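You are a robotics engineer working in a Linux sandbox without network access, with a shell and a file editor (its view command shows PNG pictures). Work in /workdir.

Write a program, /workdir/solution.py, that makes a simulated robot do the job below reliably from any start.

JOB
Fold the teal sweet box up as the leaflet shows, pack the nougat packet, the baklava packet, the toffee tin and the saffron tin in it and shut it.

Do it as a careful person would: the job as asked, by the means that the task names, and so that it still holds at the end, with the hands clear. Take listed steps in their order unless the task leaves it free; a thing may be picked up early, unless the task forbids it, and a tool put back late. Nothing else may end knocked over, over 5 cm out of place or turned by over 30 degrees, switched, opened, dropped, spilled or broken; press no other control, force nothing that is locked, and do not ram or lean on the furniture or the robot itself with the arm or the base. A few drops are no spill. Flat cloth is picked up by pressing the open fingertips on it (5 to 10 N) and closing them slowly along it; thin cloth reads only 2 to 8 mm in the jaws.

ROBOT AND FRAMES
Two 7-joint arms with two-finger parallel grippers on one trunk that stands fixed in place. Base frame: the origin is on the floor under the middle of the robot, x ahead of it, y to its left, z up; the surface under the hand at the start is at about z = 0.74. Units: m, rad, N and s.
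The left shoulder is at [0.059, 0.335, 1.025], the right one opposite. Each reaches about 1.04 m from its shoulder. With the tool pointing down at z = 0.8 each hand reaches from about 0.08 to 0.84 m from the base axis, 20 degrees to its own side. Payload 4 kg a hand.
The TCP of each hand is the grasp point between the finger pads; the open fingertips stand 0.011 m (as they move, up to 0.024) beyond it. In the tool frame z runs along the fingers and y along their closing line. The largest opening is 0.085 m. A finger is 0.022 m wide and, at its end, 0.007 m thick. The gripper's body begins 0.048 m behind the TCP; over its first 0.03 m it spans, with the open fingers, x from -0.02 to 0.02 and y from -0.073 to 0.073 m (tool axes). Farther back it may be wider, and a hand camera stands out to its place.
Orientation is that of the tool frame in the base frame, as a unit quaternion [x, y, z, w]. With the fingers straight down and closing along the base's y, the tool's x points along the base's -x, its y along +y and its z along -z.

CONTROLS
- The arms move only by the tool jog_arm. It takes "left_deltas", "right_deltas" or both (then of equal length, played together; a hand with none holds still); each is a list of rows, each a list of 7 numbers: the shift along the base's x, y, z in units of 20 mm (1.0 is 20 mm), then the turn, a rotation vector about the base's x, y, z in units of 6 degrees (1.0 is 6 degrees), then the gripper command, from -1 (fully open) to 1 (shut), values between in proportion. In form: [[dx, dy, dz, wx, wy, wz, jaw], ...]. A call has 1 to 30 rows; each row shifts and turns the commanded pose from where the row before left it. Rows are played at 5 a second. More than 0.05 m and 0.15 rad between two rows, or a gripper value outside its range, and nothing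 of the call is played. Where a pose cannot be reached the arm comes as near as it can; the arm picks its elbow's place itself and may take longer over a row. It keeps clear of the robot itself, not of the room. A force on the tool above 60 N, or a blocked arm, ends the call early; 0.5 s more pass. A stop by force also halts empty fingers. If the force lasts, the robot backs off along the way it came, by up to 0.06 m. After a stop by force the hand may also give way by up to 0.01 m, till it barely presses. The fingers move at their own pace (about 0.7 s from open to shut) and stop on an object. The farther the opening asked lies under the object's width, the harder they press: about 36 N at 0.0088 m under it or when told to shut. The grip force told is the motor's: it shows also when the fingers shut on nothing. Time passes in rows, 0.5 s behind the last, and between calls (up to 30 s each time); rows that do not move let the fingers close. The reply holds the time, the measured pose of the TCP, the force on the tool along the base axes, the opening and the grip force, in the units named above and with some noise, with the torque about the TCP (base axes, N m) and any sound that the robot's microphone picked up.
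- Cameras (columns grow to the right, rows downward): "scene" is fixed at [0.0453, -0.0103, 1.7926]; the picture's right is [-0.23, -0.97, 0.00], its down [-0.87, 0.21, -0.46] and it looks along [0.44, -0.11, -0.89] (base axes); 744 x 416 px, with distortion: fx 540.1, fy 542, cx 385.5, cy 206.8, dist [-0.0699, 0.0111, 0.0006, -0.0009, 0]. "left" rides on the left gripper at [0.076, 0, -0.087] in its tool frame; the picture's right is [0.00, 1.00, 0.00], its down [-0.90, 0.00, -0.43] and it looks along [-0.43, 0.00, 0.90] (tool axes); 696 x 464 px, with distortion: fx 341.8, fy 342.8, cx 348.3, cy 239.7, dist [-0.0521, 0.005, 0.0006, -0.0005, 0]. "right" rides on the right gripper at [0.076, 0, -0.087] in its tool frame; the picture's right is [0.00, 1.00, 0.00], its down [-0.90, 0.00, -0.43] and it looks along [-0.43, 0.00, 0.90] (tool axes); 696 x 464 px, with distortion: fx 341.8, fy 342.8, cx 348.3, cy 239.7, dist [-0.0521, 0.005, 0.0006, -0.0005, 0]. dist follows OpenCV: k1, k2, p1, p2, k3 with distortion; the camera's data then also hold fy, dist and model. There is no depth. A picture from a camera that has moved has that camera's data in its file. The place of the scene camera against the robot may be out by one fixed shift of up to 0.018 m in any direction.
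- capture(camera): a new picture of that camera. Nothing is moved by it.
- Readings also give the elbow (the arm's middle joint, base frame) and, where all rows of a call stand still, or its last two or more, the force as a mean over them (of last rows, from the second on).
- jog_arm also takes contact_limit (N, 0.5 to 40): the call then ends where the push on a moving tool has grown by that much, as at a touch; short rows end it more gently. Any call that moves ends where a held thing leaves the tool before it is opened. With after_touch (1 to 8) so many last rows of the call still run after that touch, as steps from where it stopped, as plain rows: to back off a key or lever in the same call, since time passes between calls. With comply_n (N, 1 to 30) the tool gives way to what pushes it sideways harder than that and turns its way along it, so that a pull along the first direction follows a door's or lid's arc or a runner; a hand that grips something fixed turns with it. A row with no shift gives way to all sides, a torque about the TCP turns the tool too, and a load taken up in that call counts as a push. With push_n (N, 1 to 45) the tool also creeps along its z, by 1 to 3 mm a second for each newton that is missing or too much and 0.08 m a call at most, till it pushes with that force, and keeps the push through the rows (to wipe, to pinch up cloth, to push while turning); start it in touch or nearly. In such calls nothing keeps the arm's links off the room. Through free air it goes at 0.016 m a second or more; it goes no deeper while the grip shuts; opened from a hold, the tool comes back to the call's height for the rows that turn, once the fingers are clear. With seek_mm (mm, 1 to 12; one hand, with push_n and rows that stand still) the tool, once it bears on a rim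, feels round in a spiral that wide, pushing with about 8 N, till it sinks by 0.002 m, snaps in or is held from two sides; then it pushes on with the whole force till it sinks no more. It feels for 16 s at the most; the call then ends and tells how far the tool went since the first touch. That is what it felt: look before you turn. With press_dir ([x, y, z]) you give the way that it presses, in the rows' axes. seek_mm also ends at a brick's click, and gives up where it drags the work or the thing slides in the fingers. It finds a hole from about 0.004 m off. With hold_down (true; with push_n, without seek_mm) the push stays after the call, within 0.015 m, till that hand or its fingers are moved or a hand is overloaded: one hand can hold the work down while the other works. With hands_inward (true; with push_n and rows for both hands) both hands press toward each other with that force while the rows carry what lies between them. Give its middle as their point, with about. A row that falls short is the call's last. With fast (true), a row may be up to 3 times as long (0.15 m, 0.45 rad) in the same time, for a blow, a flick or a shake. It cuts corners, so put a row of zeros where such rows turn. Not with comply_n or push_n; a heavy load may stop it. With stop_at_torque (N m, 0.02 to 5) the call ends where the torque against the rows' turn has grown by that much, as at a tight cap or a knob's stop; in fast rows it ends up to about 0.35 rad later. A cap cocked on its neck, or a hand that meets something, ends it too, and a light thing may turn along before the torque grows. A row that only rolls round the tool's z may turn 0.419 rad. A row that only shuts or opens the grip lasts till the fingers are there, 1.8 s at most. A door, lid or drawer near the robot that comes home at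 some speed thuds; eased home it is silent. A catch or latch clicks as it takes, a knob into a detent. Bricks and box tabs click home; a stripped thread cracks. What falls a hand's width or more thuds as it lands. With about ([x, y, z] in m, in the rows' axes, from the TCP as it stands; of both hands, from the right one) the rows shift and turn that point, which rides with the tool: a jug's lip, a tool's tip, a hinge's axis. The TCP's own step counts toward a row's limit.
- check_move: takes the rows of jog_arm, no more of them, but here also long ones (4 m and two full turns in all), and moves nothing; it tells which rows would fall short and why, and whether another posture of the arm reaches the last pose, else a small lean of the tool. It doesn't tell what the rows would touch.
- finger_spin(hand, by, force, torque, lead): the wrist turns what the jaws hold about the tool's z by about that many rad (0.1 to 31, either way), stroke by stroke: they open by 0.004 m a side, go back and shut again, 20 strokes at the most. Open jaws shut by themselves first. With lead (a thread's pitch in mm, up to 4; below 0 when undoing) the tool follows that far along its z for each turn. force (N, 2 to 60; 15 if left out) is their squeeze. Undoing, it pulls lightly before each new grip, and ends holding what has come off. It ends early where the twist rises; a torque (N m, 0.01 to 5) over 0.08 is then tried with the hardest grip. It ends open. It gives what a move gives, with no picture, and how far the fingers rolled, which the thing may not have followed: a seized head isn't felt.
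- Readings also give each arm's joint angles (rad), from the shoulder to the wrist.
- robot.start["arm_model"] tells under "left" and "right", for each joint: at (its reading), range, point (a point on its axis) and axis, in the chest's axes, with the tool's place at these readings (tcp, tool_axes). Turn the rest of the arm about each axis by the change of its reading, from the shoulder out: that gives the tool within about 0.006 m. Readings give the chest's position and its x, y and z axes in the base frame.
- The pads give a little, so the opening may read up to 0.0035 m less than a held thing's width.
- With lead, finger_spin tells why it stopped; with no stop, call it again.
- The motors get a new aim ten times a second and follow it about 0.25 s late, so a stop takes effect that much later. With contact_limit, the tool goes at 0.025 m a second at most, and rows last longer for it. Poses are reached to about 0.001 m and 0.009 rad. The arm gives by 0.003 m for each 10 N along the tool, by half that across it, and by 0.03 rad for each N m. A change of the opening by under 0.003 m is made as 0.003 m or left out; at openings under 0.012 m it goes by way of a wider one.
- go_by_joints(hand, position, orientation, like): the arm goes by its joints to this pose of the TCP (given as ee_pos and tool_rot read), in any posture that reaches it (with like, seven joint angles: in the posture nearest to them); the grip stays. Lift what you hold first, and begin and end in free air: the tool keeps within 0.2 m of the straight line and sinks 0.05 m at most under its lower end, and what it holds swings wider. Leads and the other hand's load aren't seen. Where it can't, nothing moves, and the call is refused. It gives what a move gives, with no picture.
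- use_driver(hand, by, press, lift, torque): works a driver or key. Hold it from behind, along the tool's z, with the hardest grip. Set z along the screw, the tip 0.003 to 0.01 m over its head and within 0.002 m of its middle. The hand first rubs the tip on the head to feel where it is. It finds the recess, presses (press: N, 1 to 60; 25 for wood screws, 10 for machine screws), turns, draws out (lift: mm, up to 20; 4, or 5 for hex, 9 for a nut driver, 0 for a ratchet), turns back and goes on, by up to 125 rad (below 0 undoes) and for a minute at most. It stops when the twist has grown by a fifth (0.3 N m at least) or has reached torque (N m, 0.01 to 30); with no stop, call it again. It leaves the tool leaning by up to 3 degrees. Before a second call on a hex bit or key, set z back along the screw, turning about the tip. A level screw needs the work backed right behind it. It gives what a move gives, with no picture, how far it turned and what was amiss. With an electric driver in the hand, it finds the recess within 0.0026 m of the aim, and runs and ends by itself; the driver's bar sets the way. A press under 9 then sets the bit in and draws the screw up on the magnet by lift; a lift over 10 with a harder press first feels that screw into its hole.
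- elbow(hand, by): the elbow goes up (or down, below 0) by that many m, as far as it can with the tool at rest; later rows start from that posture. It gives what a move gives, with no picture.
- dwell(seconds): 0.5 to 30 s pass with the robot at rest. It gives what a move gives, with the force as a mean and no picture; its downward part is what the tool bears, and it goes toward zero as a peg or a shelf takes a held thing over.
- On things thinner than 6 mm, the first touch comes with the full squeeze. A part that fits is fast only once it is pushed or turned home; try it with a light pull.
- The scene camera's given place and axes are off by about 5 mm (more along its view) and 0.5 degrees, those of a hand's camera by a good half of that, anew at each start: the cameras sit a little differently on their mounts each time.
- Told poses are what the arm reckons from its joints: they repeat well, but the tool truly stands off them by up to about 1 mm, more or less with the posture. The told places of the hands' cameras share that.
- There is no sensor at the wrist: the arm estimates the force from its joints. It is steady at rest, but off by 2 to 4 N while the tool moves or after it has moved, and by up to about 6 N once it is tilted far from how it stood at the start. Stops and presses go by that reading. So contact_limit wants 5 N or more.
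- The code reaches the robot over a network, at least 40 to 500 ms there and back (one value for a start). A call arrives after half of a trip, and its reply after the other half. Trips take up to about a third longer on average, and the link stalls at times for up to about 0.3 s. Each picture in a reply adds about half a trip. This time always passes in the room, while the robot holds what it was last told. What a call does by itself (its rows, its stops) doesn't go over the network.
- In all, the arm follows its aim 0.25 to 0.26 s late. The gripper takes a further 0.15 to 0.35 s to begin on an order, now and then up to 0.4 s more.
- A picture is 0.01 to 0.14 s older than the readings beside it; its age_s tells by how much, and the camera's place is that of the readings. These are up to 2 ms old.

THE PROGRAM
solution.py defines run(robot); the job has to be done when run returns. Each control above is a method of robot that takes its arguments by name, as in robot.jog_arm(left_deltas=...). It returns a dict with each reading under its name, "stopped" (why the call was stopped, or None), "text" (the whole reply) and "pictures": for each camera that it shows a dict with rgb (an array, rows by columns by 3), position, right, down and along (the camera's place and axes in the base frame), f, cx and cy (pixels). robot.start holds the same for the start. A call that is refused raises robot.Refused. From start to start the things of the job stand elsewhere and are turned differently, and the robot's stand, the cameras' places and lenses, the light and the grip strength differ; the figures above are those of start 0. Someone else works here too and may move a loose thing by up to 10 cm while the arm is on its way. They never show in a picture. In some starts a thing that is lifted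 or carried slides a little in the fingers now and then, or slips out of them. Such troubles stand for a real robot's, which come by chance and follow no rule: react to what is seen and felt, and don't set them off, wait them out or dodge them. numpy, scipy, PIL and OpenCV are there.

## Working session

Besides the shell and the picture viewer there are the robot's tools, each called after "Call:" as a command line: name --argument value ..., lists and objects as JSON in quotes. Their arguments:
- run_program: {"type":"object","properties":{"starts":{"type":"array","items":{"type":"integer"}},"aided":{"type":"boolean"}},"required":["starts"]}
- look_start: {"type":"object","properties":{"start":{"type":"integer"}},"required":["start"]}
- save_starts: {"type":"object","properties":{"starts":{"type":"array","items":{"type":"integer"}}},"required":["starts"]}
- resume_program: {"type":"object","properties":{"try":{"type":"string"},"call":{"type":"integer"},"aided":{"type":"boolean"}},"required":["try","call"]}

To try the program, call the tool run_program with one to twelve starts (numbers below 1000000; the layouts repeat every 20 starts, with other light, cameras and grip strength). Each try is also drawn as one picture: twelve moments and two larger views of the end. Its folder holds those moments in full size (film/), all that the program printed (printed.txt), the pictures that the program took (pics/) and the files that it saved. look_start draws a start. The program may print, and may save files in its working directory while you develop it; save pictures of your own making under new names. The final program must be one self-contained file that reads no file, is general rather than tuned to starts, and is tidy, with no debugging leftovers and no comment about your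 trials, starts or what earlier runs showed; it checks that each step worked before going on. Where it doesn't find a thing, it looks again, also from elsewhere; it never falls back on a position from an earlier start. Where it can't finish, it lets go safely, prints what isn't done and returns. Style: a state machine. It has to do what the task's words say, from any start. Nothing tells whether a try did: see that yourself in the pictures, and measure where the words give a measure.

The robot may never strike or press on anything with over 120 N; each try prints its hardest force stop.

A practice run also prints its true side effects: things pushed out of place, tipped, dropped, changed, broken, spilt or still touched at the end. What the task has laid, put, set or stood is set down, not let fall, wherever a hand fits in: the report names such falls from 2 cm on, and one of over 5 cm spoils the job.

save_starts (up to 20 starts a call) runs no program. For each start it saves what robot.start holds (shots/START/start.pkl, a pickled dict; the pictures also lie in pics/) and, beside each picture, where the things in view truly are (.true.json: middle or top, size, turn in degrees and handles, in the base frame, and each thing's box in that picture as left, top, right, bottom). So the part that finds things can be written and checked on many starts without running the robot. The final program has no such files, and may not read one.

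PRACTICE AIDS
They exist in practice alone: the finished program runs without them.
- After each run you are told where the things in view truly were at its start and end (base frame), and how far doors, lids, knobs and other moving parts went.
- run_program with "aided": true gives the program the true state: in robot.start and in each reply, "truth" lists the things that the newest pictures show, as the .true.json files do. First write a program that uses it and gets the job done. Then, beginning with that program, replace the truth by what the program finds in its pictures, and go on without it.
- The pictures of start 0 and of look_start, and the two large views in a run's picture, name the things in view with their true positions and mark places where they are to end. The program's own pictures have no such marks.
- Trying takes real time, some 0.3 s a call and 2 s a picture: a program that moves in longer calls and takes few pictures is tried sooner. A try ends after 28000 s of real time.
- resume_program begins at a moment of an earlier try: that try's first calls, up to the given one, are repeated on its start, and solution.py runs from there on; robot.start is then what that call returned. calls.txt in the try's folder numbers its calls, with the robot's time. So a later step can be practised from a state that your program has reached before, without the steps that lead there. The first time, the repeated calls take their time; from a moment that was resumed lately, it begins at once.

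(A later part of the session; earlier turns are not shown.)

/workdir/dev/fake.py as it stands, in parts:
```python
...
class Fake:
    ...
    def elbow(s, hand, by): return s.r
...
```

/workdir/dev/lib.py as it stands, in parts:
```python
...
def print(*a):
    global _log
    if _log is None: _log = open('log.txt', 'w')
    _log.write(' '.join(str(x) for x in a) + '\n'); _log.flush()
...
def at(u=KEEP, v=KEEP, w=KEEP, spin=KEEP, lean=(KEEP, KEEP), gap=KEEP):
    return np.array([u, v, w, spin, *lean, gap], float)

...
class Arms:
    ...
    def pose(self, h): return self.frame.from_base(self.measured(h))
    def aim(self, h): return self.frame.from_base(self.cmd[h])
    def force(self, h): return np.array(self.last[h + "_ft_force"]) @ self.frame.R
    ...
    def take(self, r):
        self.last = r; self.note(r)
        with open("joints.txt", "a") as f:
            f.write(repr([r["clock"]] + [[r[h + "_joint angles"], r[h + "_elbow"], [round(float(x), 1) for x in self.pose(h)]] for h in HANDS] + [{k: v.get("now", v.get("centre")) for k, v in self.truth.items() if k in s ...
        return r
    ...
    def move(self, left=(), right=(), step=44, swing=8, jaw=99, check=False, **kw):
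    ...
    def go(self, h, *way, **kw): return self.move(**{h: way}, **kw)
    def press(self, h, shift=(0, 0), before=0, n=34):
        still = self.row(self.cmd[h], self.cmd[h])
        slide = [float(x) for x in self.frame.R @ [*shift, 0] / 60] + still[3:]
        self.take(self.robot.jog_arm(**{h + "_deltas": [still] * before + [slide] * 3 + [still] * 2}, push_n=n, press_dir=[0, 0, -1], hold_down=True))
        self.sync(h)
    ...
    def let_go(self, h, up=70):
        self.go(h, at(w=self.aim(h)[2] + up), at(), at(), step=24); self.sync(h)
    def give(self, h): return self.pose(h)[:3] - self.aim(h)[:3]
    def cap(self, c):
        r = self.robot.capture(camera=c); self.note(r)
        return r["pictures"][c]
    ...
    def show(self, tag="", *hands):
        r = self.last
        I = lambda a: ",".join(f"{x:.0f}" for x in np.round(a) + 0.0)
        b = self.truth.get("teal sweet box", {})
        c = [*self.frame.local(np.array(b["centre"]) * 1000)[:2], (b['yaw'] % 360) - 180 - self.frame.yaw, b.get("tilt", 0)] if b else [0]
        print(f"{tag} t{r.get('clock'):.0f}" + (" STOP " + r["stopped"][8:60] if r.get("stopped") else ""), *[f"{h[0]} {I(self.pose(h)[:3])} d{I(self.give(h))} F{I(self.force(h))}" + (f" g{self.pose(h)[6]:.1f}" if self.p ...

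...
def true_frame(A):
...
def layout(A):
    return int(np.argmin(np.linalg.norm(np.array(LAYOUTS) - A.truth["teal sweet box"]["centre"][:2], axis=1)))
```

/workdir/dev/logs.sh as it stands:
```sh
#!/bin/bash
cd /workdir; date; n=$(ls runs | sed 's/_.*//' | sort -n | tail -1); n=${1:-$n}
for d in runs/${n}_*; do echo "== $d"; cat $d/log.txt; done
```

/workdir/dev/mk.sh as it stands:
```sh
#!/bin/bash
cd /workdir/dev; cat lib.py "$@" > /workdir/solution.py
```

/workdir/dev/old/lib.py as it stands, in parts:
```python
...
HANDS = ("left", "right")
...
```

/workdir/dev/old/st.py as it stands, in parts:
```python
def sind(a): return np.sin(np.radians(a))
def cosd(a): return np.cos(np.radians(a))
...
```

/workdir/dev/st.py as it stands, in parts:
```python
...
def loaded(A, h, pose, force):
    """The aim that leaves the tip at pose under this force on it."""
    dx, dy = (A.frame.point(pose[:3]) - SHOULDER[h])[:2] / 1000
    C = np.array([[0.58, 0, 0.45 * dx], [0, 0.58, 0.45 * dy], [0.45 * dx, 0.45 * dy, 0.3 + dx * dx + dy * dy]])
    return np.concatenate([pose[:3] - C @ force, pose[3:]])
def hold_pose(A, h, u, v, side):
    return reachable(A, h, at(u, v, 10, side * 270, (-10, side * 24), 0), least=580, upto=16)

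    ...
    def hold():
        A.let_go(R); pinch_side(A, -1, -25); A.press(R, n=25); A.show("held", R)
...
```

```bash
cd /workdir; dev/logs.sh | cut -c1-260
```

```text
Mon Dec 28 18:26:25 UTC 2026
== runs/012_start0
travel right 13.5 None [-0.19 0.75 -0.5 1.5 0.25 1.1 -2.11] [-0.166, 0.834, -0.658, 1.491, -0.023, 1.052, -1.929] [0.3632, -0.388, 1.311]
travel left 28.3 None [0.44 0.75 -0.2 1.5 0.1 1.1 -2.43] [0.304, 0.372, -0.374, 1.799, 0.157, 0.998, -2.276] [0.2059, 0.29, 1.4179]
press 16.0 t33 r 1,-20,7 d0,0,0 F4,0,32  
([0.574, 0.525, -0.361, 1.878, 0.253, 0.784, -2.611], [0.239, 0.221, 1.3901]) ([-0.068, 1.011, -0.606, 1.525, 0.016, 0.808, -1.929], [0.413, -0.361, 1.251])
side-1 lean[4 -0] z0 0.3 z 0.4 give 4.3 t37 l -150,46,0 d-4,1,0 F-5,-1,1  
 19 t39 l -140,46,16 d-1,1,0 F1,1,1  
side-1 lean[8 -0] z0 0.5 z 0.5 give 4.1 t45 l -150,45,0 d-4,0,0 F-4,-1,2  
 19 t47 l -140,46,17 d-1,1,0 F0,0,1  
side-1 lean[1 -0] z0 0.1 z 0.0 give 4.3 t52 l -149,45,0 d-4,0,0 F-5,0,1  
 19 t54 l -147,45,13 d-8,0,-3 F-11,0,-3 rs=16 
 released t56 l -166,45,30 d0,0,0 F1,-1,1 rs=5 
 second t58 l -146,45,12 d-10,0,-2 F-13,0,1 rs=18 
 over t60 l -73,44,30 d3,-1,5 F2,0,10 rs=135 
side1 lean[-4 -0] z0 0.7 z 2.1 give 5.8 t69 l 151,45,2 d6,0,1 F10,-2,1 ls=2 rs=69 
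 19 t71 l 149,45,13 d9,0,2 F16,-3,-1 ls=14 
 released t73 l 168,45,30 d0,0,0 F1,-1,0 ls=10 
 second t75 l 149,45,22 d12,0,7 F16,-2,4 ls=37 
 over t76 l 81,45,27 d3,0,2 F5,-1,2 ls=134 
ear11 t85 l 66,60,15 d0,0,1 F0,-1,2 lfe=139 ls=67 
ear-11 t93 l -66,61,14 d0,0,1 F1,-1,0 lfe=70 rfe=140 ls=64 
front lean[-0 -4] z0 0.5 z 0.6 give 3.6 t103 l 0,198,1 d0,4,0 F1,6,1 rfe=71 rs=65 
 19 t105 l 0,196,17 d0,7,0 F3,9,3 iw=5 wt=5 fw=5 
 released t108 l -1,216,44 d-1,2,-1 F1,0,2 wt=9 fw=0 
pinch -1 -20.0 t114 l 0,216,43 d0,1,-2 F1,-2,1 r -97,-25,17 d0,0,1 F-1,-1,3 g2.8 rs=90 
held t116 r -96,-24,13 d0,0,0 F-5,-3,20 g3.2  
 raise t120 l 0,181,42 d0,1,0 F0,0,-1 r -96,-23,6 d0,1,-7 F-3,-3,26 g3.2  
 raise t122 l -1,99,85 d-1,1,-1 F2,-1,1 r -96,-23,6 d0,1,-7 F-3,-2,25 g3.2  
 hook28 t124 l -1,86,81 d-1,1,0 F1,-1,1 g14.8  
 hook18 t125 l -1,77,67 d-1,1,0 F2,-2,1 g29.6  
 hook8 t127 l -1,76,54 d-1,1,0 F3,0,1 g42.4  
near free t129 l 0,77,55 d0,1,0 F2,0,1 g42.4 r -100,-24,75 d0,0,0 F1,-2,-4 g20.0 rs=69 
pinch 1 -20.0 t133 l 0,77,55 d0,1,0 F1,0,1 g42.4 r 96,-55,16 d0,0,0 F1,1,1 g2.8 ls=90 
 bite41 t134 STOP in row 2 (right hand): the held thing left the tool; l 0,75,49 d0,0,0 F1,0,1 g42.4 ls=87 box-3,1,0,0
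 bite38 t135 l 0,75,28 d0,0,0 F3,-2,1 g39.2  box-3,1,0,0
 bite27.5 t137 l -1,80,17 d-1,0,0 F1,0,1 g27.2  box-3,1,0,0
 bite14 t138 l -1,87,13 d-1,1,1 F2,0,1 g13.6  box-3,1,0,0
 7 0.0 t140 l 0,89,13 d0,1,1 F2,0,1 g7.6  box-3,1,0,0
 0 28.4 t141 l 0,89,13 d0,0,1 F2,0,1  box-3,1,0,0
free t146 l -1,88,91 d-1,0,1 F2,0,0 g30.0 ls=69 box-5,1,0,0
end t146 l -1,88,91 d-1,0,1 F2,0,0 g30.0 r 96,-56,99 d-1,-1,-1 F1,-1,-1 g24.8  box-5,1,0,0
== runs/012_start4
4.9 ([1.375, 0.593, 1.728, 1.567, -0.588, 1.66, -1.243], [0.1192, 0.0972, 1.37]) ([1.025, 0.578, 1.386, 1.435, -0.569, 1.58, -1.264], [0.1909, -0.135, 1.374])
7.2 [1.3, 0.595, 1.676, 1.986, -0.623, 1.292, -0.967] [0.1359, 0.101, 1.3699]
9.5 [1.068, 0.227, 1.058, 1.983, -0.23, 1.058, -1.47] [0.1161, 0.247, 1.4341]
9.5 [0.906, 0.873, 0.977, 1.6, -1.108, 1.51, -1.21] [0.268, -0.0789, 1.2912]
11.9 [0.503, 0.696, 0.236, 1.585, -0.707, 1.147, -1.492] [0.2999, -0.2049, 1.347]
press 16.0 t17 r 0,-20,7 d0,0,0 F3,-2,32  
([1.419, 0.433, 0.82, 2.166, -0.485, 0.73, -1.833], [0.095, 0.1519, 1.4051]) ([0.52, 0.89, 0.159, 1.6, -0.824, 0.93, -1.384], [0.3469, -0.172, 1.2891])
side-1 lean[4 -0] z0 -0.4 z 2.4 give 1.9 t24 l -147,45,2 d-2,0,3 F-5,0,5  
 19 t26 l -137,46,16 d0,0,0 F-1,0,-2  
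side-1 lean[8 -0] z0 -0.2 z 2.1 give 2.5 t31 l -148,44,2 d-3,-1,2 F-6,1,6  
 19 t33 l -138,45,16 d-1,0,0 F-1,-1,-1  
side-1 lean[1 -0] z0 -0.5 z -0.6 give 5.1 t39 l -150,45,-1 d-5,0,0 F-9,0,1  
 19 t41 l -147,46,14 d-8,0,-2 F-13,-3,-3 rs=17 
 released t43 l -167,45,29 d-1,0,0 F0,-1,-1 rs=5 
 second t45 l -152,46,13 d-15,1,0 F-23,-2,4 rs=20 
 over t47 l -78,45,26 d-1,0,1 F-2,-1,6 rs=135 
side1 lean[-4 -0] z0 -0.3 z 1.0 give 4.8 t57 l 150,46,1 d5,1,1 F8,0,0 ls=2 rs=69 
 19 t59 l 147,45,12 d9,0,2 F15,0,-2 ls=16 
 released t61 l 166,46,28 d-1,1,-1 F0,0,0 ls=11 
 second t63 l 148,46,21 d11,1,7 F17,-1,5 ls=38 
 over t65 l 79,46,26 d3,1,1 F6,-1,1 ls=135 
ear11 t76 l 66,60,14 d0,0,0 F-3,0,1 ls=67 lfe=139 
ear-11 t85 l -66,61,13 d0,0,0 F-1,2,2 rfe=140 ls=65 lfe=73 
pinch -1 -20.0 t93 l -65,125,84 d0,1,-1 F0,-1,2 r -97,-25,17 d0,0,1 F-3,-2,3 g3.2 rfe=74 rs=90 
held t95 r -96,-24,11 d0,0,0 F-2,-4,18 g3.2  
BRACE t95 r -96,-24,11 d0,0,0 F-2,-4,18 g3.2  
front lean[-0 -4] z0 -0.2 z -0.1 give 3.6 t100 l -84,198,0 d-1,4,0 F0,7,4  
 19 t102 l -84,195,15 d-1,6,-1 F2,11,0 wt=6 iw=6 fw=3 
 released t105 l -84,215,43 d-1,0,-1 F-2,-1,1 iw=8 fw=0 
 raise t108 l -40,181,41 d0,1,-1 F-2,3,0 r -96,-23,6 d0,1,-5 F-4,-6,24 g2.7 wt=20 iw=21 fw=12 box2,-1,-1,0
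 raise t111 l -40,99,85 d0,1,-1 F-2,1,1 r -95,-23,6 d1,1,-5 F-4,-5,24 g3.2 wt=14 iw=8 fw=3 box2,-1,-1,0
 hook28 t113 l -40,85,80 d0,1,-1 F-2,0,2 g14.7  box2,-1,-1,0
 hook18 t114 l -40,77,67 d0,1,-1 F-2,0,1 g30.4  box2,0,-1,0
 hook8 t116 l -40,76,54 d0,1,-1 F-1,1,1 g42.4  box2,0,-1,0
near free t118 l -40,76,54 d0,1,-1 F-1,2,2 g42.4 r -100,-25,74 d0,0,0 F0,-2,-2 g19.9 rs=74 box2,0,-1,0
pinch 1 -20.0 t122 l -40,76,54 d0,1,-1 F-1,2,1 g42.4 r 97,-55,17 d1,0,1 F-1,-1,-1 g4.0 ls=87 rs=70 
 bite41 t124 l -40,75,43 d0,1,-1 F-1,0,0 g42.4  
 bite38 t125 l -40,75,27 d0,0,-1 F-1,-1,1 g39.3  
 bite27.5 t127 l -40,81,17 d0,1,0 F-2,-1,2 g27.5 rfe=69 
 bite14 t129 l -40,87,12 d0,1,0 F0,-1,0 g14.5  
 7 0.1 t131 l -40,89,12 d0,1,0 F-1,-1,-1 g6.7  
 0 22.4 t132 l -40,89,12 d0,1,0 F-1,-1,-1  
free t138 l -40,89,89 d0,1,-1 F0,-1,1 g30.0 rfe=64 ls=69 box-2,-1,0,0
end t138 l -40,89,89 d0,1,-1 F0,-1,1 g30.0 r 97,-55,100 d0,0,0 F-3,-2,-2 g24.8  box-2,-1,0,0
== runs/012_start5
4.7 ([1.054, 0.808, 1.674, 1.609, -0.806, 1.613, -0.918], [0.223, 0.068, 1.3111]) ([1.349, 0.613, 1.559, 1.538, -0.614, 1.588, -1.424], [0.1259, -0.092, 1.3649])
7.5 [0.574, 0.942, 1.438, 1.302, -0.937, 1.623, -0.827] [0.3549, 0.152, 1.2671]
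10.8 [0.063, 0.602, 0.192, 1.278, -0.117, 1.272, -1.4] [0.299, 0.32, 1.3709]
10.8 [0.953, 1.042, 1.087, 1.267, -1.363, 1.21, -1.379] [0.2801, -0.0371, 1.2319]
13.7 [0.492, 0.834, 0.045, 1.243, -0.457, 0.747, -1.794] [0.3379, -0.1871, 1.307]
press -10.0 t19 r 1,-19,7 d0,0,0 F1,-3,31  
([0.436, 0.569, 0.168, 1.742, -0.124, 0.838, -1.742], [0.2688, 0.239, 1.3789]) ([0.527, 1.011, -0.009, 1.265, -0.518, 0.49, -1.73], [0.3709, -0.155, 1.2491])
BRACE t21 STOP in row 5 (right hand): the arm was blocked; the comm r 0,-19,8 d0,0,0 F-2,-1,0  
side-1 lean[4 -0] z0 -0.4 z -0.4 give 1.2 t26 l -146,45,0 d-1,0,0 F-2,3,0  box3,-1,0,0
 19 t28 l -137,45,17 d-1,0,0 F-1,0,0  box5,-1,0,0
side-1 lean[8 -0] z0 -0.1 z -0.3 give 0.2 t34 l -146,45,0 d0,0,0 F-1,1,0  box5,-1,0,0
 19 t36 l -136,46,17 d-1,1,0 F-1,-1,0  box6,-1,-1,0
side-1 lean[1 -0] z0 -0.5 z -0.5 give 0.6 t41 l -146,45,0 d-1,0,0 F-2,0,1  box6,-1,-1,0
 19 t43 l -135,45,17 d1,0,0 F0,1,-1  box7,-2,-1,0
 released t46 l -163,44,28 d0,-1,0 F0,2,1  box7,-2,-1,0
 second t48 l -132,45,14 d0,0,0 F-1,0,-1  box8,-2,-1,0
 over t49 l -72,45,25 d0,0,0 F-1,0,0  box8,-2,-1,0
side1 lean[-9 -0] z0 2.7 z 3.1 give 0.5 t60 l 146,45,3 d1,0,0 F0,2,4  box9,-1,-1,0
 19 t62 l 135,46,12 d0,1,1 F-1,-1,-1  box9,-1,-1,0
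side1 lean[-9 -0] z0 2.9 z 3.0 give 0.3 t68 l 146,46,3 d0,1,0 F0,1,0  box9,-1,-1,0
 19 t70 l 134,45,11 d0,0,0 F-1,1,2  box10,-1,-1,0
side1 lean[-9 -0] z0 2.9 z 3.1 give 0.3 t75 l 146,45,3 d0,0,0 F2,-1,2  box10,-1,-1,0
 19 t77 l 134,46,10 d0,1,-1 F-1,1,1  box10,-1,-1,0
 released t80 l 162,45,31 d-1,0,-1 F-1,-1,2  box10,0,-1,0
 second t82 l 132,45,16 d0,0,0 F-1,1,0  box11,0,-1,0
 over t84 l 71,45,27 d-1,0,-1 F-1,1,1  box11,0,-1,0
ear11 t92 l 66,61,13 d0,1,-1 F1,2,1  
ear-11 t100 l -66,61,13 d0,1,-1 F0,1,0  
front lean[-0 -4] z0 -0.1 z -0.1 give 3.6 t110 l 0,198,0 d0,4,0 F1,4,1  
 19 t112 l 0,196,16 d0,7,0 F1,9,1 fw=5 wt=5 iw=4 
 released t114 l 0,215,43 d0,0,-1 F0,-1,1 fw=0 wt=9 
pinch -1 -20.0 t119 l 0,215,43 d0,1,-1 F-1,-1,0 r -96,-25,16 d0,0,0 F-1,-1,-1  
held t120 r -96,-24,6 d0,0,0 F-8,-6,23  
 raise t124 l -40,181,41 d0,1,-1 F0,4,-1 r -95,-24,6 d0,0,0 F-8,-6,24 fw=14 wt=23 iw=14 
 raise t126 l -40,99,86 d0,1,0 F0,3,2 r -95,-24,6 d1,0,0 F-8,-6,24 fw=71 
 hook28 t128 l -40,86,80 d0,2,0 F-2,2,1 g14.8 fw=88 wt=20 iw=12 
 hook18 t130 l -40,77,67 d0,1,0 F0,3,3 g29.9 fw=104 
 hook8 t131 l -41,77,55 d-1,2,0 F-2,1,2 g42.1 fw=117 wt=17 
near free t133 l -40,76,54 d0,1,0 F-3,1,2 g42.1 r -100,-25,68 d0,0,0 F1,0,-2 g20.0  
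pinch 1 -38.0 t137 l -40,76,54 d0,1,-1 F-2,1,2 g42.1 r 96,-55,16 d0,0,0 F1,-1,-4 g5.2  
 bite41 t139 l -40,74,43 d0,0,-1 F0,-1,4 g42.4 fw=132 
 bite38 t140 l -39,74,32 d1,-1,4 F-2,-1,9 g40.0 fw=142 wt=14 iw=7 
 bite27.5 t142 l -38,81,23 d2,1,6 F0,1,12 g29.1 wt=12 
 bite14 t143 l -39,88,15 d1,2,3 F-2,2,7 g14.8 fw=139 
 7 0.2 t145 l -39,91,13 d1,3,1 F-2,3,5 g6.5 fw=135 
 0 20.1 t146 l -39,91,12 d1,2,0 F-2,2,4 fw=129 
free t151 l -40,89,90 d0,1,0 F0,1,1 g29.9 fw=84 box1,-25,1,0
end t151 l -40,89,90 d0,1,0 F0,1,1 g29.9 r 96,-55,100 d-1,0,0 F-1,-1,-3 g25.2  box1,-25,1,0
== runs/012_start7
travel right 13.1 None [-0.07 0.75 -0.5 1.5 0.25 1.1 -2.2] [0.141, 0.826, -0.34, 1.325, -0.12, 0.71, -1.84] [0.3649, -0.292, 1.3121]
travel left 27.0 None [0.15 0.75 -0.2 1.5 0.1 1.1 -2.16] [0.119, 0.614, -0.314, 1.389, 0.199, 1.168, -2.014] [0.3, 0.3069, 1.3701]
press -10.0 t31 r 0,-20,7 d0,0,0 F3,-1,31  
([0.305, 0.675, -0.307, 1.573, 0.237, 0.934, -2.25], [0.3111, 0.257, 1.3541]) ([0.211, 0.995, -0.326, 1.379, -0.141, 0.435, -1.806], [0.405, -0.2619, 1.2559])
side-1 lean[4 -0] z0 -0.3 z -0.3 give 4.9 t37 l -150,45,0 d-5,0,0 F-6,0,2  
 19 t39 l -140,46,17 d0,1,0 F-1,0,0  
side-1 lean[8 -0] z0 -0.1 z -0.1 give 5.0 t45 l -150,45,0 d-5,0,0 F-7,-1,3  
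 19 t47 l -148,45,13 d-8,0,-4 F-10,-1,-3 rs=16 
 released t49 l -167,45,29 d0,0,0 F-1,0,1 rs=7 
 second t50 l -154,45,12 d-17,0,-2 F-25,3,6 rs=20 
 over t52 l -81,45,25 d-4,0,0 F-7,0,5 rs=135 
side1 lean[-14 -0] z0 0.4 z 1.9 give 4.8 t61 l 150,45,2 d5,0,2 F10,-1,0 rs=69 ls=2 
 19 t63 l 148,45,12 d9,0,4 F16,-3,-1 ls=15 
 released t65 l 166,46,29 d-1,1,0 F0,1,1 ls=10 
 second t67 l 147,46,25 d10,1,11 F15,-3,7 ls=42 
 over t69 l 81,47,28 d4,2,2 F5,0,2 ls=134 
ear11 t78 l 67,61,14 d1,0,0 F-1,0,0 ls=67 lfe=139 
ear-11 t86 l -66,61,14 d1,0,0 F-1,-1,2 rfe=140 ls=64 lfe=70 
pinch -1 -20.0 t93 l -64,125,84 d1,0,-1 F1,1,1 r -96,-24,17 d0,1,1 F-2,0,3 g2.8 rfe=70 rs=90 
held t94 r -96,-24,16 d0,0,0 F-8,-5,25 g2.8  
front lean[-0 -4] z0 -0.5 z -0.4 give 4.9 t101 l -83,200,0 d0,5,0 F-2,7,2  box1,2,1,0
 19 t103 l -83,197,15 d0,7,-1 F-1,8,-1 iw=4 wt=5 fw=4 box1,2,1,0
 released t105 l -83,216,43 d0,-1,0 F0,0,0 iw=6 wt=9 fw=0 box1,2,1,0
 raise t108 l -40,180,42 d0,0,0 F0,4,0 r -96,-24,17 d0,0,0 F-5,-6,34 g3.2 iw=19 wt=26 fw=10 box1,2,1,0
 raise t110 l -40,98,85 d0,0,-1 F1,1,0 r -95,-23,17 d1,1,0 F-4,-5,32 g2.8 iw=6 wt=13 fw=0 box1,2,1,0
 hook28 t112 l -41,84,79 d-1,-1,-1 F1,0,-1 g14.7  box1,2,1,0
 hook18 t114 l -40,76,66 d0,0,-1 F0,0,1 g29.7  box1,3,1,0
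 hook8 t115 l -40,76,54 d0,0,-1 F0,0,0 g42.0  box1,3,1,0
near free t116 STOP in row 3 (right hand): the force on the tool passed  l -40,76,54 d0,0,-1 F0,-1,0 g42.0 r -98,-25,6 d0,0,0 F0,0,3 g14.7 rs=77 box2,2,1,0
pinch 1 -28.0 t121 l -40,76,54 d0,0,-1 F0,0,0 g42.0 r 96,-55,15 d-1,0,-1 F-2,0,0 g5.3 rfe=-6 rs=69 ls=68 box123,-55,-5,0
 bite41 t122 l -39,73,43 d1,0,-1 F-1,-1,1 g42.0  box123,-55,-5,0
 bite38 t124 l -40,74,28 d0,-1,0 F0,0,0 g38.1  box123,-55,-5,0
 bite27.5 t126 l -40,80,17 d0,0,0 F0,0,0 g28.0  box123,-55,-5,0
 bite14 t127 l -40,86,12 d0,0,0 F-1,-1,0 g14.0  box123,-55,-5,0
 7 0.0 t128 l -40,88,12 d0,0,0 F-1,0,0 g7.7  box123,-55,-5,0
 0 34.7 t130 l -40,88,12 d0,0,0 F-1,0,0  box123,-55,-5,0
free t134 l -40,89,90 d0,0,0 F0,0,0 g30.1  box123,-55,-5,0
end t134 l -40,89,90 d0,0,0 F0,0,0 g30.1 r 97,-54,99 d0,1,-1 F0,1,0 g25.2  box123,-55,-5,0
```

```bash
cd /workdir; wc -l dev/old/*; for f in dev/old/e2.py dev/old/e3.py; do echo "== $f"; cut -c1-200 $f | head -60; done
```

```text
   34 dev/old/e1.py
   33 dev/old/e2.py
   31 dev/old/e3.py
   39 dev/old/e4.py
   25 dev/old/e5.py
   18 dev/old/e6.py
  132 dev/old/lib.py
   53 dev/old/st.py
  365 total
== dev/old/e2.py

def run(robot):
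    A = Arms(robot)
    k = layout(A)
    pre, spin = {0: (2.0, 0), 2: (3.5, 0), 15: (2.0, 90)}[k]
    A.move(left=[(A.tip("left") + [0, 0.1, 0], None, 1)], right=[(A.tip("right") + [0, -0.1, 0], None, 1)])
    A.cap("scene")
    B = true_frame(A); print(k, B.o, B.yaw, len(A.truth))
    half = 11 if spin == 0 else 7.5
    RL = B.ori(0, (10, 25)); RR = B.ori(spin)
    A.move(left=[(B(60, 10, 80), RL), (B(60, 10, 15), RL)], right=[(B(-165, -60, 200), RR), (B(-165, 0, 12), RR)]); A.show("above", B)
    A.by("left", [0, 0, -0.02], step=0.002, contact_limit=6); A.show("ltouch", B)
    A.by("left", [0, 0, -0.006]); A.show("lpress", B)
    A.by("right", [0, 0, -0.02], step=0.002, contact_limit=6); A.show("rtouch", B)
    z0 = B.inv(A.tip("right"))[2] * 1000
    L, H = 48.7, 96.5
    def arc(a, r): return B(-H - r * np.cos(np.radians(a)) - half, 0, z0 + 0.3 + r * np.sin(np.radians(a)))
    A.go("right", arc(0, L + 3)); A.show("near", B)
    A.go("right", arc(0, L - pre), step=0.002); A.show("edge", B)
    A.cap("right")
    for a0, a1 in ((0, 6), (6, 15), (15, 30), (30, 45), (45, 60)):
        A.path("right", [(arc(a, L - pre),) for a in np.linspace(a0, a1, 4)[1:]]); A.show(f"arc{a1}", B)
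        if a1 in (15, 45): A.cap("right"); A.show("  cap", B)
    A.by("right", B.R @ [-0.04, 0, 0]); A.cap("scene"); A.show("released", B)
    h = 28
    A.path("right", [(B(-170, 0, 30),), (B(-170, 0, 3),)])
    if abs(A.truth["teal sweet box right side"]["now"]) < 10: return
    for tgt in (90, 110, 130, 145):
        x = -H + (h - 1.5) * np.tan(np.radians(tgt - 90)) - half - 1.5
        A.path("right", [(B(-150, 0, 5),), (B(-130, 0, 20),), (B(min(x, -110), 0, h),), (B(x, 0, h),)], step=0.01); A.show(f"push{tgt}", B)
        A.go("right", B(-160, 0, h), step=0.02); A.show("  back", B)
        A.take(robot.dwell(seconds=2)); A.show("  later", B)
    A.cap("scene"); A.show("end", B)
== dev/old/e3.py

def run(robot):
    A = Arms(robot)
    k = layout(A)
    pre, spin = {0: (5.0, 0), 2: (7, 0), 15: (5.0, 90), 17: (7, 90)}[k]
    A.move(left=[(A.tip("left") + [0, 0.1, 0], None, 1)], right=[(A.tip("right") + [0, -0.1, 0], None, 1)])
    A.cap("scene")
    B = true_frame(A); print(k, B.o, B.yaw, len(A.truth))
    half = 11 if spin == 0 else 7.5
    RL = B.ori(0, (10, 30)); RR = B.ori(spin)
    V = -25
    A.move(left=[(B(0, 30, 80), RL), (B(0, 30, 9), RL)], right=[(B(-165, -60, 200), RR), (B(-165, V, 8), RR)]); A.show("above", B)
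    A.hold("left", 20); A.show("lpress", B)
    A.by("right", [0, 0, -0.02], step=0.002, contact_limit=6); A.show("rtouch", B)
    z0 = B.inv(A.tip("right"))[2] * 1000
    L, H = 48.0, 96.5
    def arc(a, r): return B(-H - r * np.cos(np.radians(a)) - half, V, z0 + 0.2 + r * np.sin(np.radians(a)))
    A.go("right", arc(0, L - pre), step=0.003); A.show("edge", B)
    for a0, a1 in ((0, 6), (6, 15), (15, 30), (30, 45), (45, 60)):
        A.path("right", [(arc(a, L - pre),) for a in np.linspace(a0, a1, 4)[1:]]); A.show(f"arc{a1}", B)
        if a1 in (30,): A.cap("left"); A.cap("scene")
    A.path("right", [(B(-175, V, 40),)]); A.show("released", B)
    h = 28
    A.path("right", [(B(-170, V, 3),)]); A.show("later", B)
    if abs(A.truth["teal sweet box right side"]["now"]) < 10: return
    for tgt in (90, 110, 130, 145):
        x = -H + (h - 1.5) * np.tan(np.radians(tgt - 90)) - half - 1.5
        A.path("right", [(B(-150, V, 5),), (B(-130, V, 20),), (B(min(x, -110), V, h),), (B(x, V, h),)], step=0.015); A.show(f"push{tgt}", B)
        A.go("right", B(-160, V, h), step=0.02); A.show("  back", B)
        A.take(robot.dwell(seconds=2)); A.show("  later", B)
    A.take(robot.dwell(seconds=10)); A.show("  later", B)
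```

```bash
cd /workdir; sed -n 1,24p dev/old/e4.py | cut -c1-200; for s in 0 15; do echo == $s; grep -E "edge|arc|touch" runs/005_start$s/log.txt | head -14 | sed 's/|l [^|]*//' | cut -c1-120; done; echo; grep -E "edge|arc" runs/004_start0/log.txt runs/004_start2/log.txt| sed 's/|l [^|]*//' | cut -c1-140 | head -12
```

```text
def run(robot):
    A = Arms(robot)
    k = layout(A)
    spin, tilt, jaw = {0: (0, 0, 1), 17: (90, 0, 1), 15: (90, 0, 0.4)}[k]
    A.move(left=[(A.tip("left") + [0, 0.1, 0], None, 1)], right=[(A.tip("right") + [0, -0.1, 0], None, jaw)])
    A.cap("scene")
    B = true_frame(A); print(k, B.o, B.yaw, len(A.truth))
    half = 11 if spin == 0 else 7.0
    RL = B.ori(0, (15, 25)); RR = B.ori(spin)
    if k == 15:
        RR = B.ori(spin, (-12, 0)); half = -13
    V = -10
    A.move(left=[(B(10, 20, 80), RL), (B(10, 20, 9), RL)], right=[(B(-185, -60, 200), RR), (B(-185 + (0 if k != 15 else 30), V, 12), RR)]); A.show("above", B)
    A.hold("left", 40, 8); A.show("lpress", B)
    A.by("right", [0, 0, -0.02], step=0.002, contact_limit=6); A.show("rtouch", B)
    z0 = B.inv(A.tip("right"))[2] * 1000
    L, H = 47.0, 96.5
    now = lambda: A.truth["teal sweet box right side"]["now"]
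    def arc(a, r, pre): return B(-H - r * np.cos(np.radians(a)) - half + pre, V, z0 + r * np.sin(np.radians(a)))
    for pre in (6, 10, 14, 18, 22):
        B = true_frame(A)
        A.path("right", [(arc(0, L, -6),)]); A.take(robot.dwell(seconds=0.5)); A.show(f"free pre {pre}", B)
        A.go("right", arc(0, L, pre), step=0.004); A.show("edge", B)
== 0
rtouch t11.0 STOP in row 10 (right hand): the force on the tool changed by as much as was  |r [-184.7 -10.9 -3.9] F[-1.5
edge t14.2  |r [-180.1 -9 -3.5] F[-42.5 -1 8.4] |  [0.2 0.2 1] 178.0 0
arc4 t15.3  |r [-180 -9.1 -3.5] F[-42.6 0.1 1.5] |  [0.3 -0.8 1] 178.0 0
arc8 t16.3  |r [-173.6 -10.1 -3.3] F[-36.8 -0.3 -3.9] |  [6.3 -0.6 1] 178.0 0
arc12 t17.9  |r [-173.6 -10.2 -3.2] F[-36.4 1.2 -11.9] |  [6.3 -0.6 1] 178.0 0
edge t23.7  |r [-153.6 -8.5 0] F[-16.3 0.1 13] |  [1.5 -0.4 1] 178.0 0
arc4 t24.7  |r [-151.4 -8.9 0.1] F[-11.9 -1.7 6] |  [2.5 -0.3 1] 178.0 0
arc8 t25.8  |r [-147.7 -10.4 -0.1] F[-5.7 -0.8 -0.8] |  [6.5 -1.1 1] 179.0 0
arc12 t26.8  |r [-146.4 -11.1 2.2] F[-4.1 -0.4 -1.1] | rs=2 [7.5 -1.1 1] 179.0 0
arc16 t28.6  |r [-144.7 -9.8 6.6] F[-0.2 -1.1 -2.2] | rs=1 [7.5 -1.1 1] 179.0 0
arc21 t29.6  |r [-143.5 -10.1 10.5] F[0 -0.2 -3.8] | rs=1 [7.5 -1.1 1] 179.0 0
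arc27 t30.6  |r [-141.4 -10.6 15.2] F[-0.4 -0.3 -2.5] | rs=1 [7.5 -1.1 1] 179.0 0
arc35 t31.9  |r [-138 -9.3 20.3] F[-0.8 0.7 -2.9] | rs=1 [7.5 -1.1 1] 179.0 0
arc45 t33.1  |r [-132.8 -9.8 27] F[-0.7 -0.7 -3.4] | rs=1 [7.5 -1.1 1] 179.0 0
== 15
rtouch t12.6 STOP in row 8 (right hand): the force on the tool changed by as much as was a |r [-154.8 -11.1 2.2] F[1.9 0
edge t16.7  |r [-129.9 -10.2 2.7] F[-6.5 -2.4 3] |  [0.6 -0 1] 179.0 0
arc4 t18.1  |r [-129.8 -10.2 2.9] F[-6.4 -1.2 -1.2] |  [0.6 -0 1] 179.0 0
arc8 t19.7  |r [-129.4 -10.2 6.1] F[-6.5 -1.5 -2.1] | rs=4 [0.6 -0 1] 179.0 0
arc12 t22.3  |r [-128.7 -10.5 8.5] F[-6 -0.8 -3.6] | rs=7 [0.6 -1 1] 180.0 0
arc16 t23.6  |r [-128.2 -10.7 11.2] F[-5.5 -0.1 -4.9] | rs=10 [0.6 -1 1] 180.0 0
arc21 t25.0  |r [-127.1 -11 14.6] F[-7 -0.3 -5.3] | rs=14 [1.6 -1 1] 180.0 0
arc27 t27.0  |r [-119.1 -8.8 23.9] F[1.1 -0.4 -0.9] |  [1.6 -1 1] 180.0 0
edge t33.2  |r [-129 -8.3 2.5] F[-12 -0.6 3] |  [0.7 -0.4 1] 180.0 0
arc4 t34.6  |r [-128.9 -8.3 2.4] F[-11.4 0.6 -1.6] |  [0.7 -0.4 1] 180.0 0
arc8 t36.0  |r [-128.5 -8.3 5.1] F[-11.2 -0.7 -2] | rs=3 [0.7 -0.4 1] 180.0 0
arc12 t37.3  |r [-128.1 -8.4 7.8] F[-10.2 -0.8 -1.1] | rs=6 [0.7 -0.4 1] 180.0 0
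arc16 t38.7  |r [-127.3 -8.6 10.5] F[-11 -1.3 -2.2] | rs=10 [1.7 -0.4 1] 180.0 0
arc21 t40.0  |r [-126.1 -8.8 14.3] F[-10.7 -0.8 -1.9] | rs=14 [1.7 -0.4 1] 180.0 0

runs/004_start0/log.txt:edge t11.6  |r [-154 -25.9 0] F[-7.2 -1.8 0.4] |  [0.3 0 1] 178.0 0
runs/004_start0/log.txt:arc6 t12.8  |r [-154 -25.6 2.6] F[-5.9 -1.5 -2.7] | rs=2 [0.3 0 1] 178.0 0
runs/004_start0/log.txt:arc15 t14.8  |r [-150.8 -25.4 10.2] F[-0.1 0.3 -2.6] | rs=1 [0.3 0 1] 178.0 0
runs/004_start0/log.txt:arc30 t16.1  |r [-146 -25.6 20.7] F[-0.6 0.5 -3.2] | rs=1 [0.3 0 1] 178.0 0
runs/004_start0/log.txt:arc45 t17.7  |r [-138.9 -25.5 30.3] F[-2 -1 -2.5] | rs=1 [0.3 0 1] 178.0 0
runs/004_start0/log.txt:arc60 t18.9  |r [-130 -26.2 36.5] F[-0.8 -0.9 -2] | rs=1 [0.3 0 1] 178.0 0
runs/004_start2/log.txt:edge t12.5  |r [-154.6 -25.6 -0.4] F[-10.7 -2.2 -0.5] |  [-0.1 -0.4 1] -179.0 0
runs/004_start2/log.txt:arc6 t13.9  |r [-153.6 -25.9 1.7] F[-8.3 -2.3 -5.1] | rs=2 [0.9 -0.4 1] -179.0 0
runs/004_start2/log.txt:arc15 t15.5  |r [-152.1 -26.5 6.9] F[-7.5 -1.8 -5.1] | rs=8 [1.9 -0.5 1] -178.0 0
runs/004_start2/log.txt:arc30 t16.9  |r [-141.6 -25.7 20.1] F[-1.2 -0.4 -2.1] |  [2.9 -0.5 1] -178.0 0
runs/004_start2/log.txt:arc45 t20.0  |r [-135.7 -26 27.8] F[-1.2 -0.4 -3.2] |  [2.9 -0.5 1] -178.0 0
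runs/004_start2/log.txt:arc60 t21.5  |r [-127.9 -25.5 34] F[-0.5 -0.1 -2.9] |  [2.9 -0.5 1] -178.0 0
```

```bash
cd /workdir/dev
cat > e11.py <<'E'

def run(robot):
    A = Arms(robot)
    k = layout(A)
    true_frame(A)
    H = hold_pose(A, R, 0, -20, -1)
    A.move(left=[at(-60, 220, 200, 225, (0, 0), 0)], right=[H + at(0, -40, 100, 0, (0, 0), 0)], fast=True)
    for h in HANDS: A.take(robot.elbow(hand=h, by=0.3))
    A.cap("scene")
    s = {0: -1, 4: -1, 7: -1, 13: 1}[k]
    name = "teal sweet box " + ("right side" if s < 0 else "left side")
    A.move(left=[at(s * 155, 45, 60, 270)], right=[H])
    A.press(R, (s * 6 + 0.2 * H[4], -3), 4); A.show(f"press {H[4]}", R)
    A.cap(L); A.cap("scene")
    if name not in A.live: A.cap(L)
    print(name in A.live)
    out = np.array([s, 0, 0.0]); up = np.array([0, 0, 1.0])
    if s < 0: groups = [("back", 270, 0, 4), ("back", 270, 0, 0), ("back", 270, 0, -5), ("pad", 270, 80, -6), ("side", 180, 0, 0), ("side", 180, 0, 6)]
    else: groups = [("back", 270, 0, 12), ("side", 180, 0, 12), ("side", 180, 20, 12)]
    for kind, spin, g, over in groups:
        lean = (-s * over, 0)
        half = {"back": 6, "side": 11, "pad": -g / 2}[kind] * cosd(over) - 3 * np.tan(np.radians(max(over, 0)))
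        drop = 57.1 - np.sqrt(57.1 ** 2 - max(g / 2 - 4.9, 0) ** 2)
        if kind == "pad": half += drop * sind(over)
        z = {"back": 7, "side": 11, "pad": 47}[kind] * abs(sind(over)) - drop
        hinge = np.array([s * 96.5, 45, z])
        def P(d, w): return at(*(hinge + out * (d + half) + up * w), spin, lean, g)
        A.go(L, P(53, 30), P(53, 4), at(), fast=True)
        A.go(L, P(53, -6), step=2, contact_limit=6)
        hinge[2] = A.pose(L)[2]
        print(kind, g, over, f"z0 {hinge[2] - z:.1f}", A.last["stopped"] is not None)
        for n, coupled, dz in ((8, 0, 0), (15, 0, 0), (15, 1, 0), (15, 0, 0.7)):
            def arc(a, n):
                f = n * (out * cosd(a) + up * sind(a)) - min(3, a / 4) * (up * cosd(a) - out * sind(a))
                p = P(47 * cosd(a), 47 * sind(a) + dz)
                return loaded(A, L, p, f) if coupled else np.concatenate([p[:3] - 0.58 * f, p[3:]])
            A.go(L, P(53, dz), P(47, dz), arc(0, n / 2), arc(0, n), arc(4, n), arc(8, n), arc(12, n))
            print(f"  n{n} c{coupled} dz{dz}: {A.truth[name]['now']:.1f} z{A.pose(L)[2] - hinge[2]:.1f} give{A.give(L) @ out:.1f} F{A.force(L) @ out:.0f} tilt{s * (A.aim(L) - A.pose(L))[4]:.1f}", A.last["stopped"] or "")
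            A.go(L, P(53, 9))
    A.go(L, at(w=60)); A.show("end")
    A.let_go(R)
E
./mk.sh st.py e11.py; python3 fake.py 0 4 13 7 2>&1 | tail -5
```

```text
                      ~~~~~^^^
  File "/workdir/solution.py", line 304, in run
    print(f"  n{n} c{coupled} dz{dz}: {A.truth[name]['now']:.1f} z{A.pose(L)[2] - hinge[2]:.1f} give{A.give(L) @ out:.1f} F{A.force(L) @ out:.0f} tilt{s * (A.aim(L) - A.pose(L))[4]:.1f}", A.last["stopped"] or "")
                                       ~~~~~~~^^^^^^
KeyError: 'teal sweet box right side'
```

```bash
cd /workdir/dev; python3 - <<'E'
s=open('e11.py').read()
s=s.replace('    A.cap(L); A.cap("scene")\n','').replace("A.truth[name]['now']","A.truth.get(name, {}).get('now', -99)")
open('e11.py','w').write(s)
E
./mk.sh st.py e11.py; python3 fake.py 0 4 13 7 2>&1 | tail -5
```

```text
0 ok 99.2 65
4 ok 99.2 65
13 ok 54.6 35
7 ok 99.2 65
```

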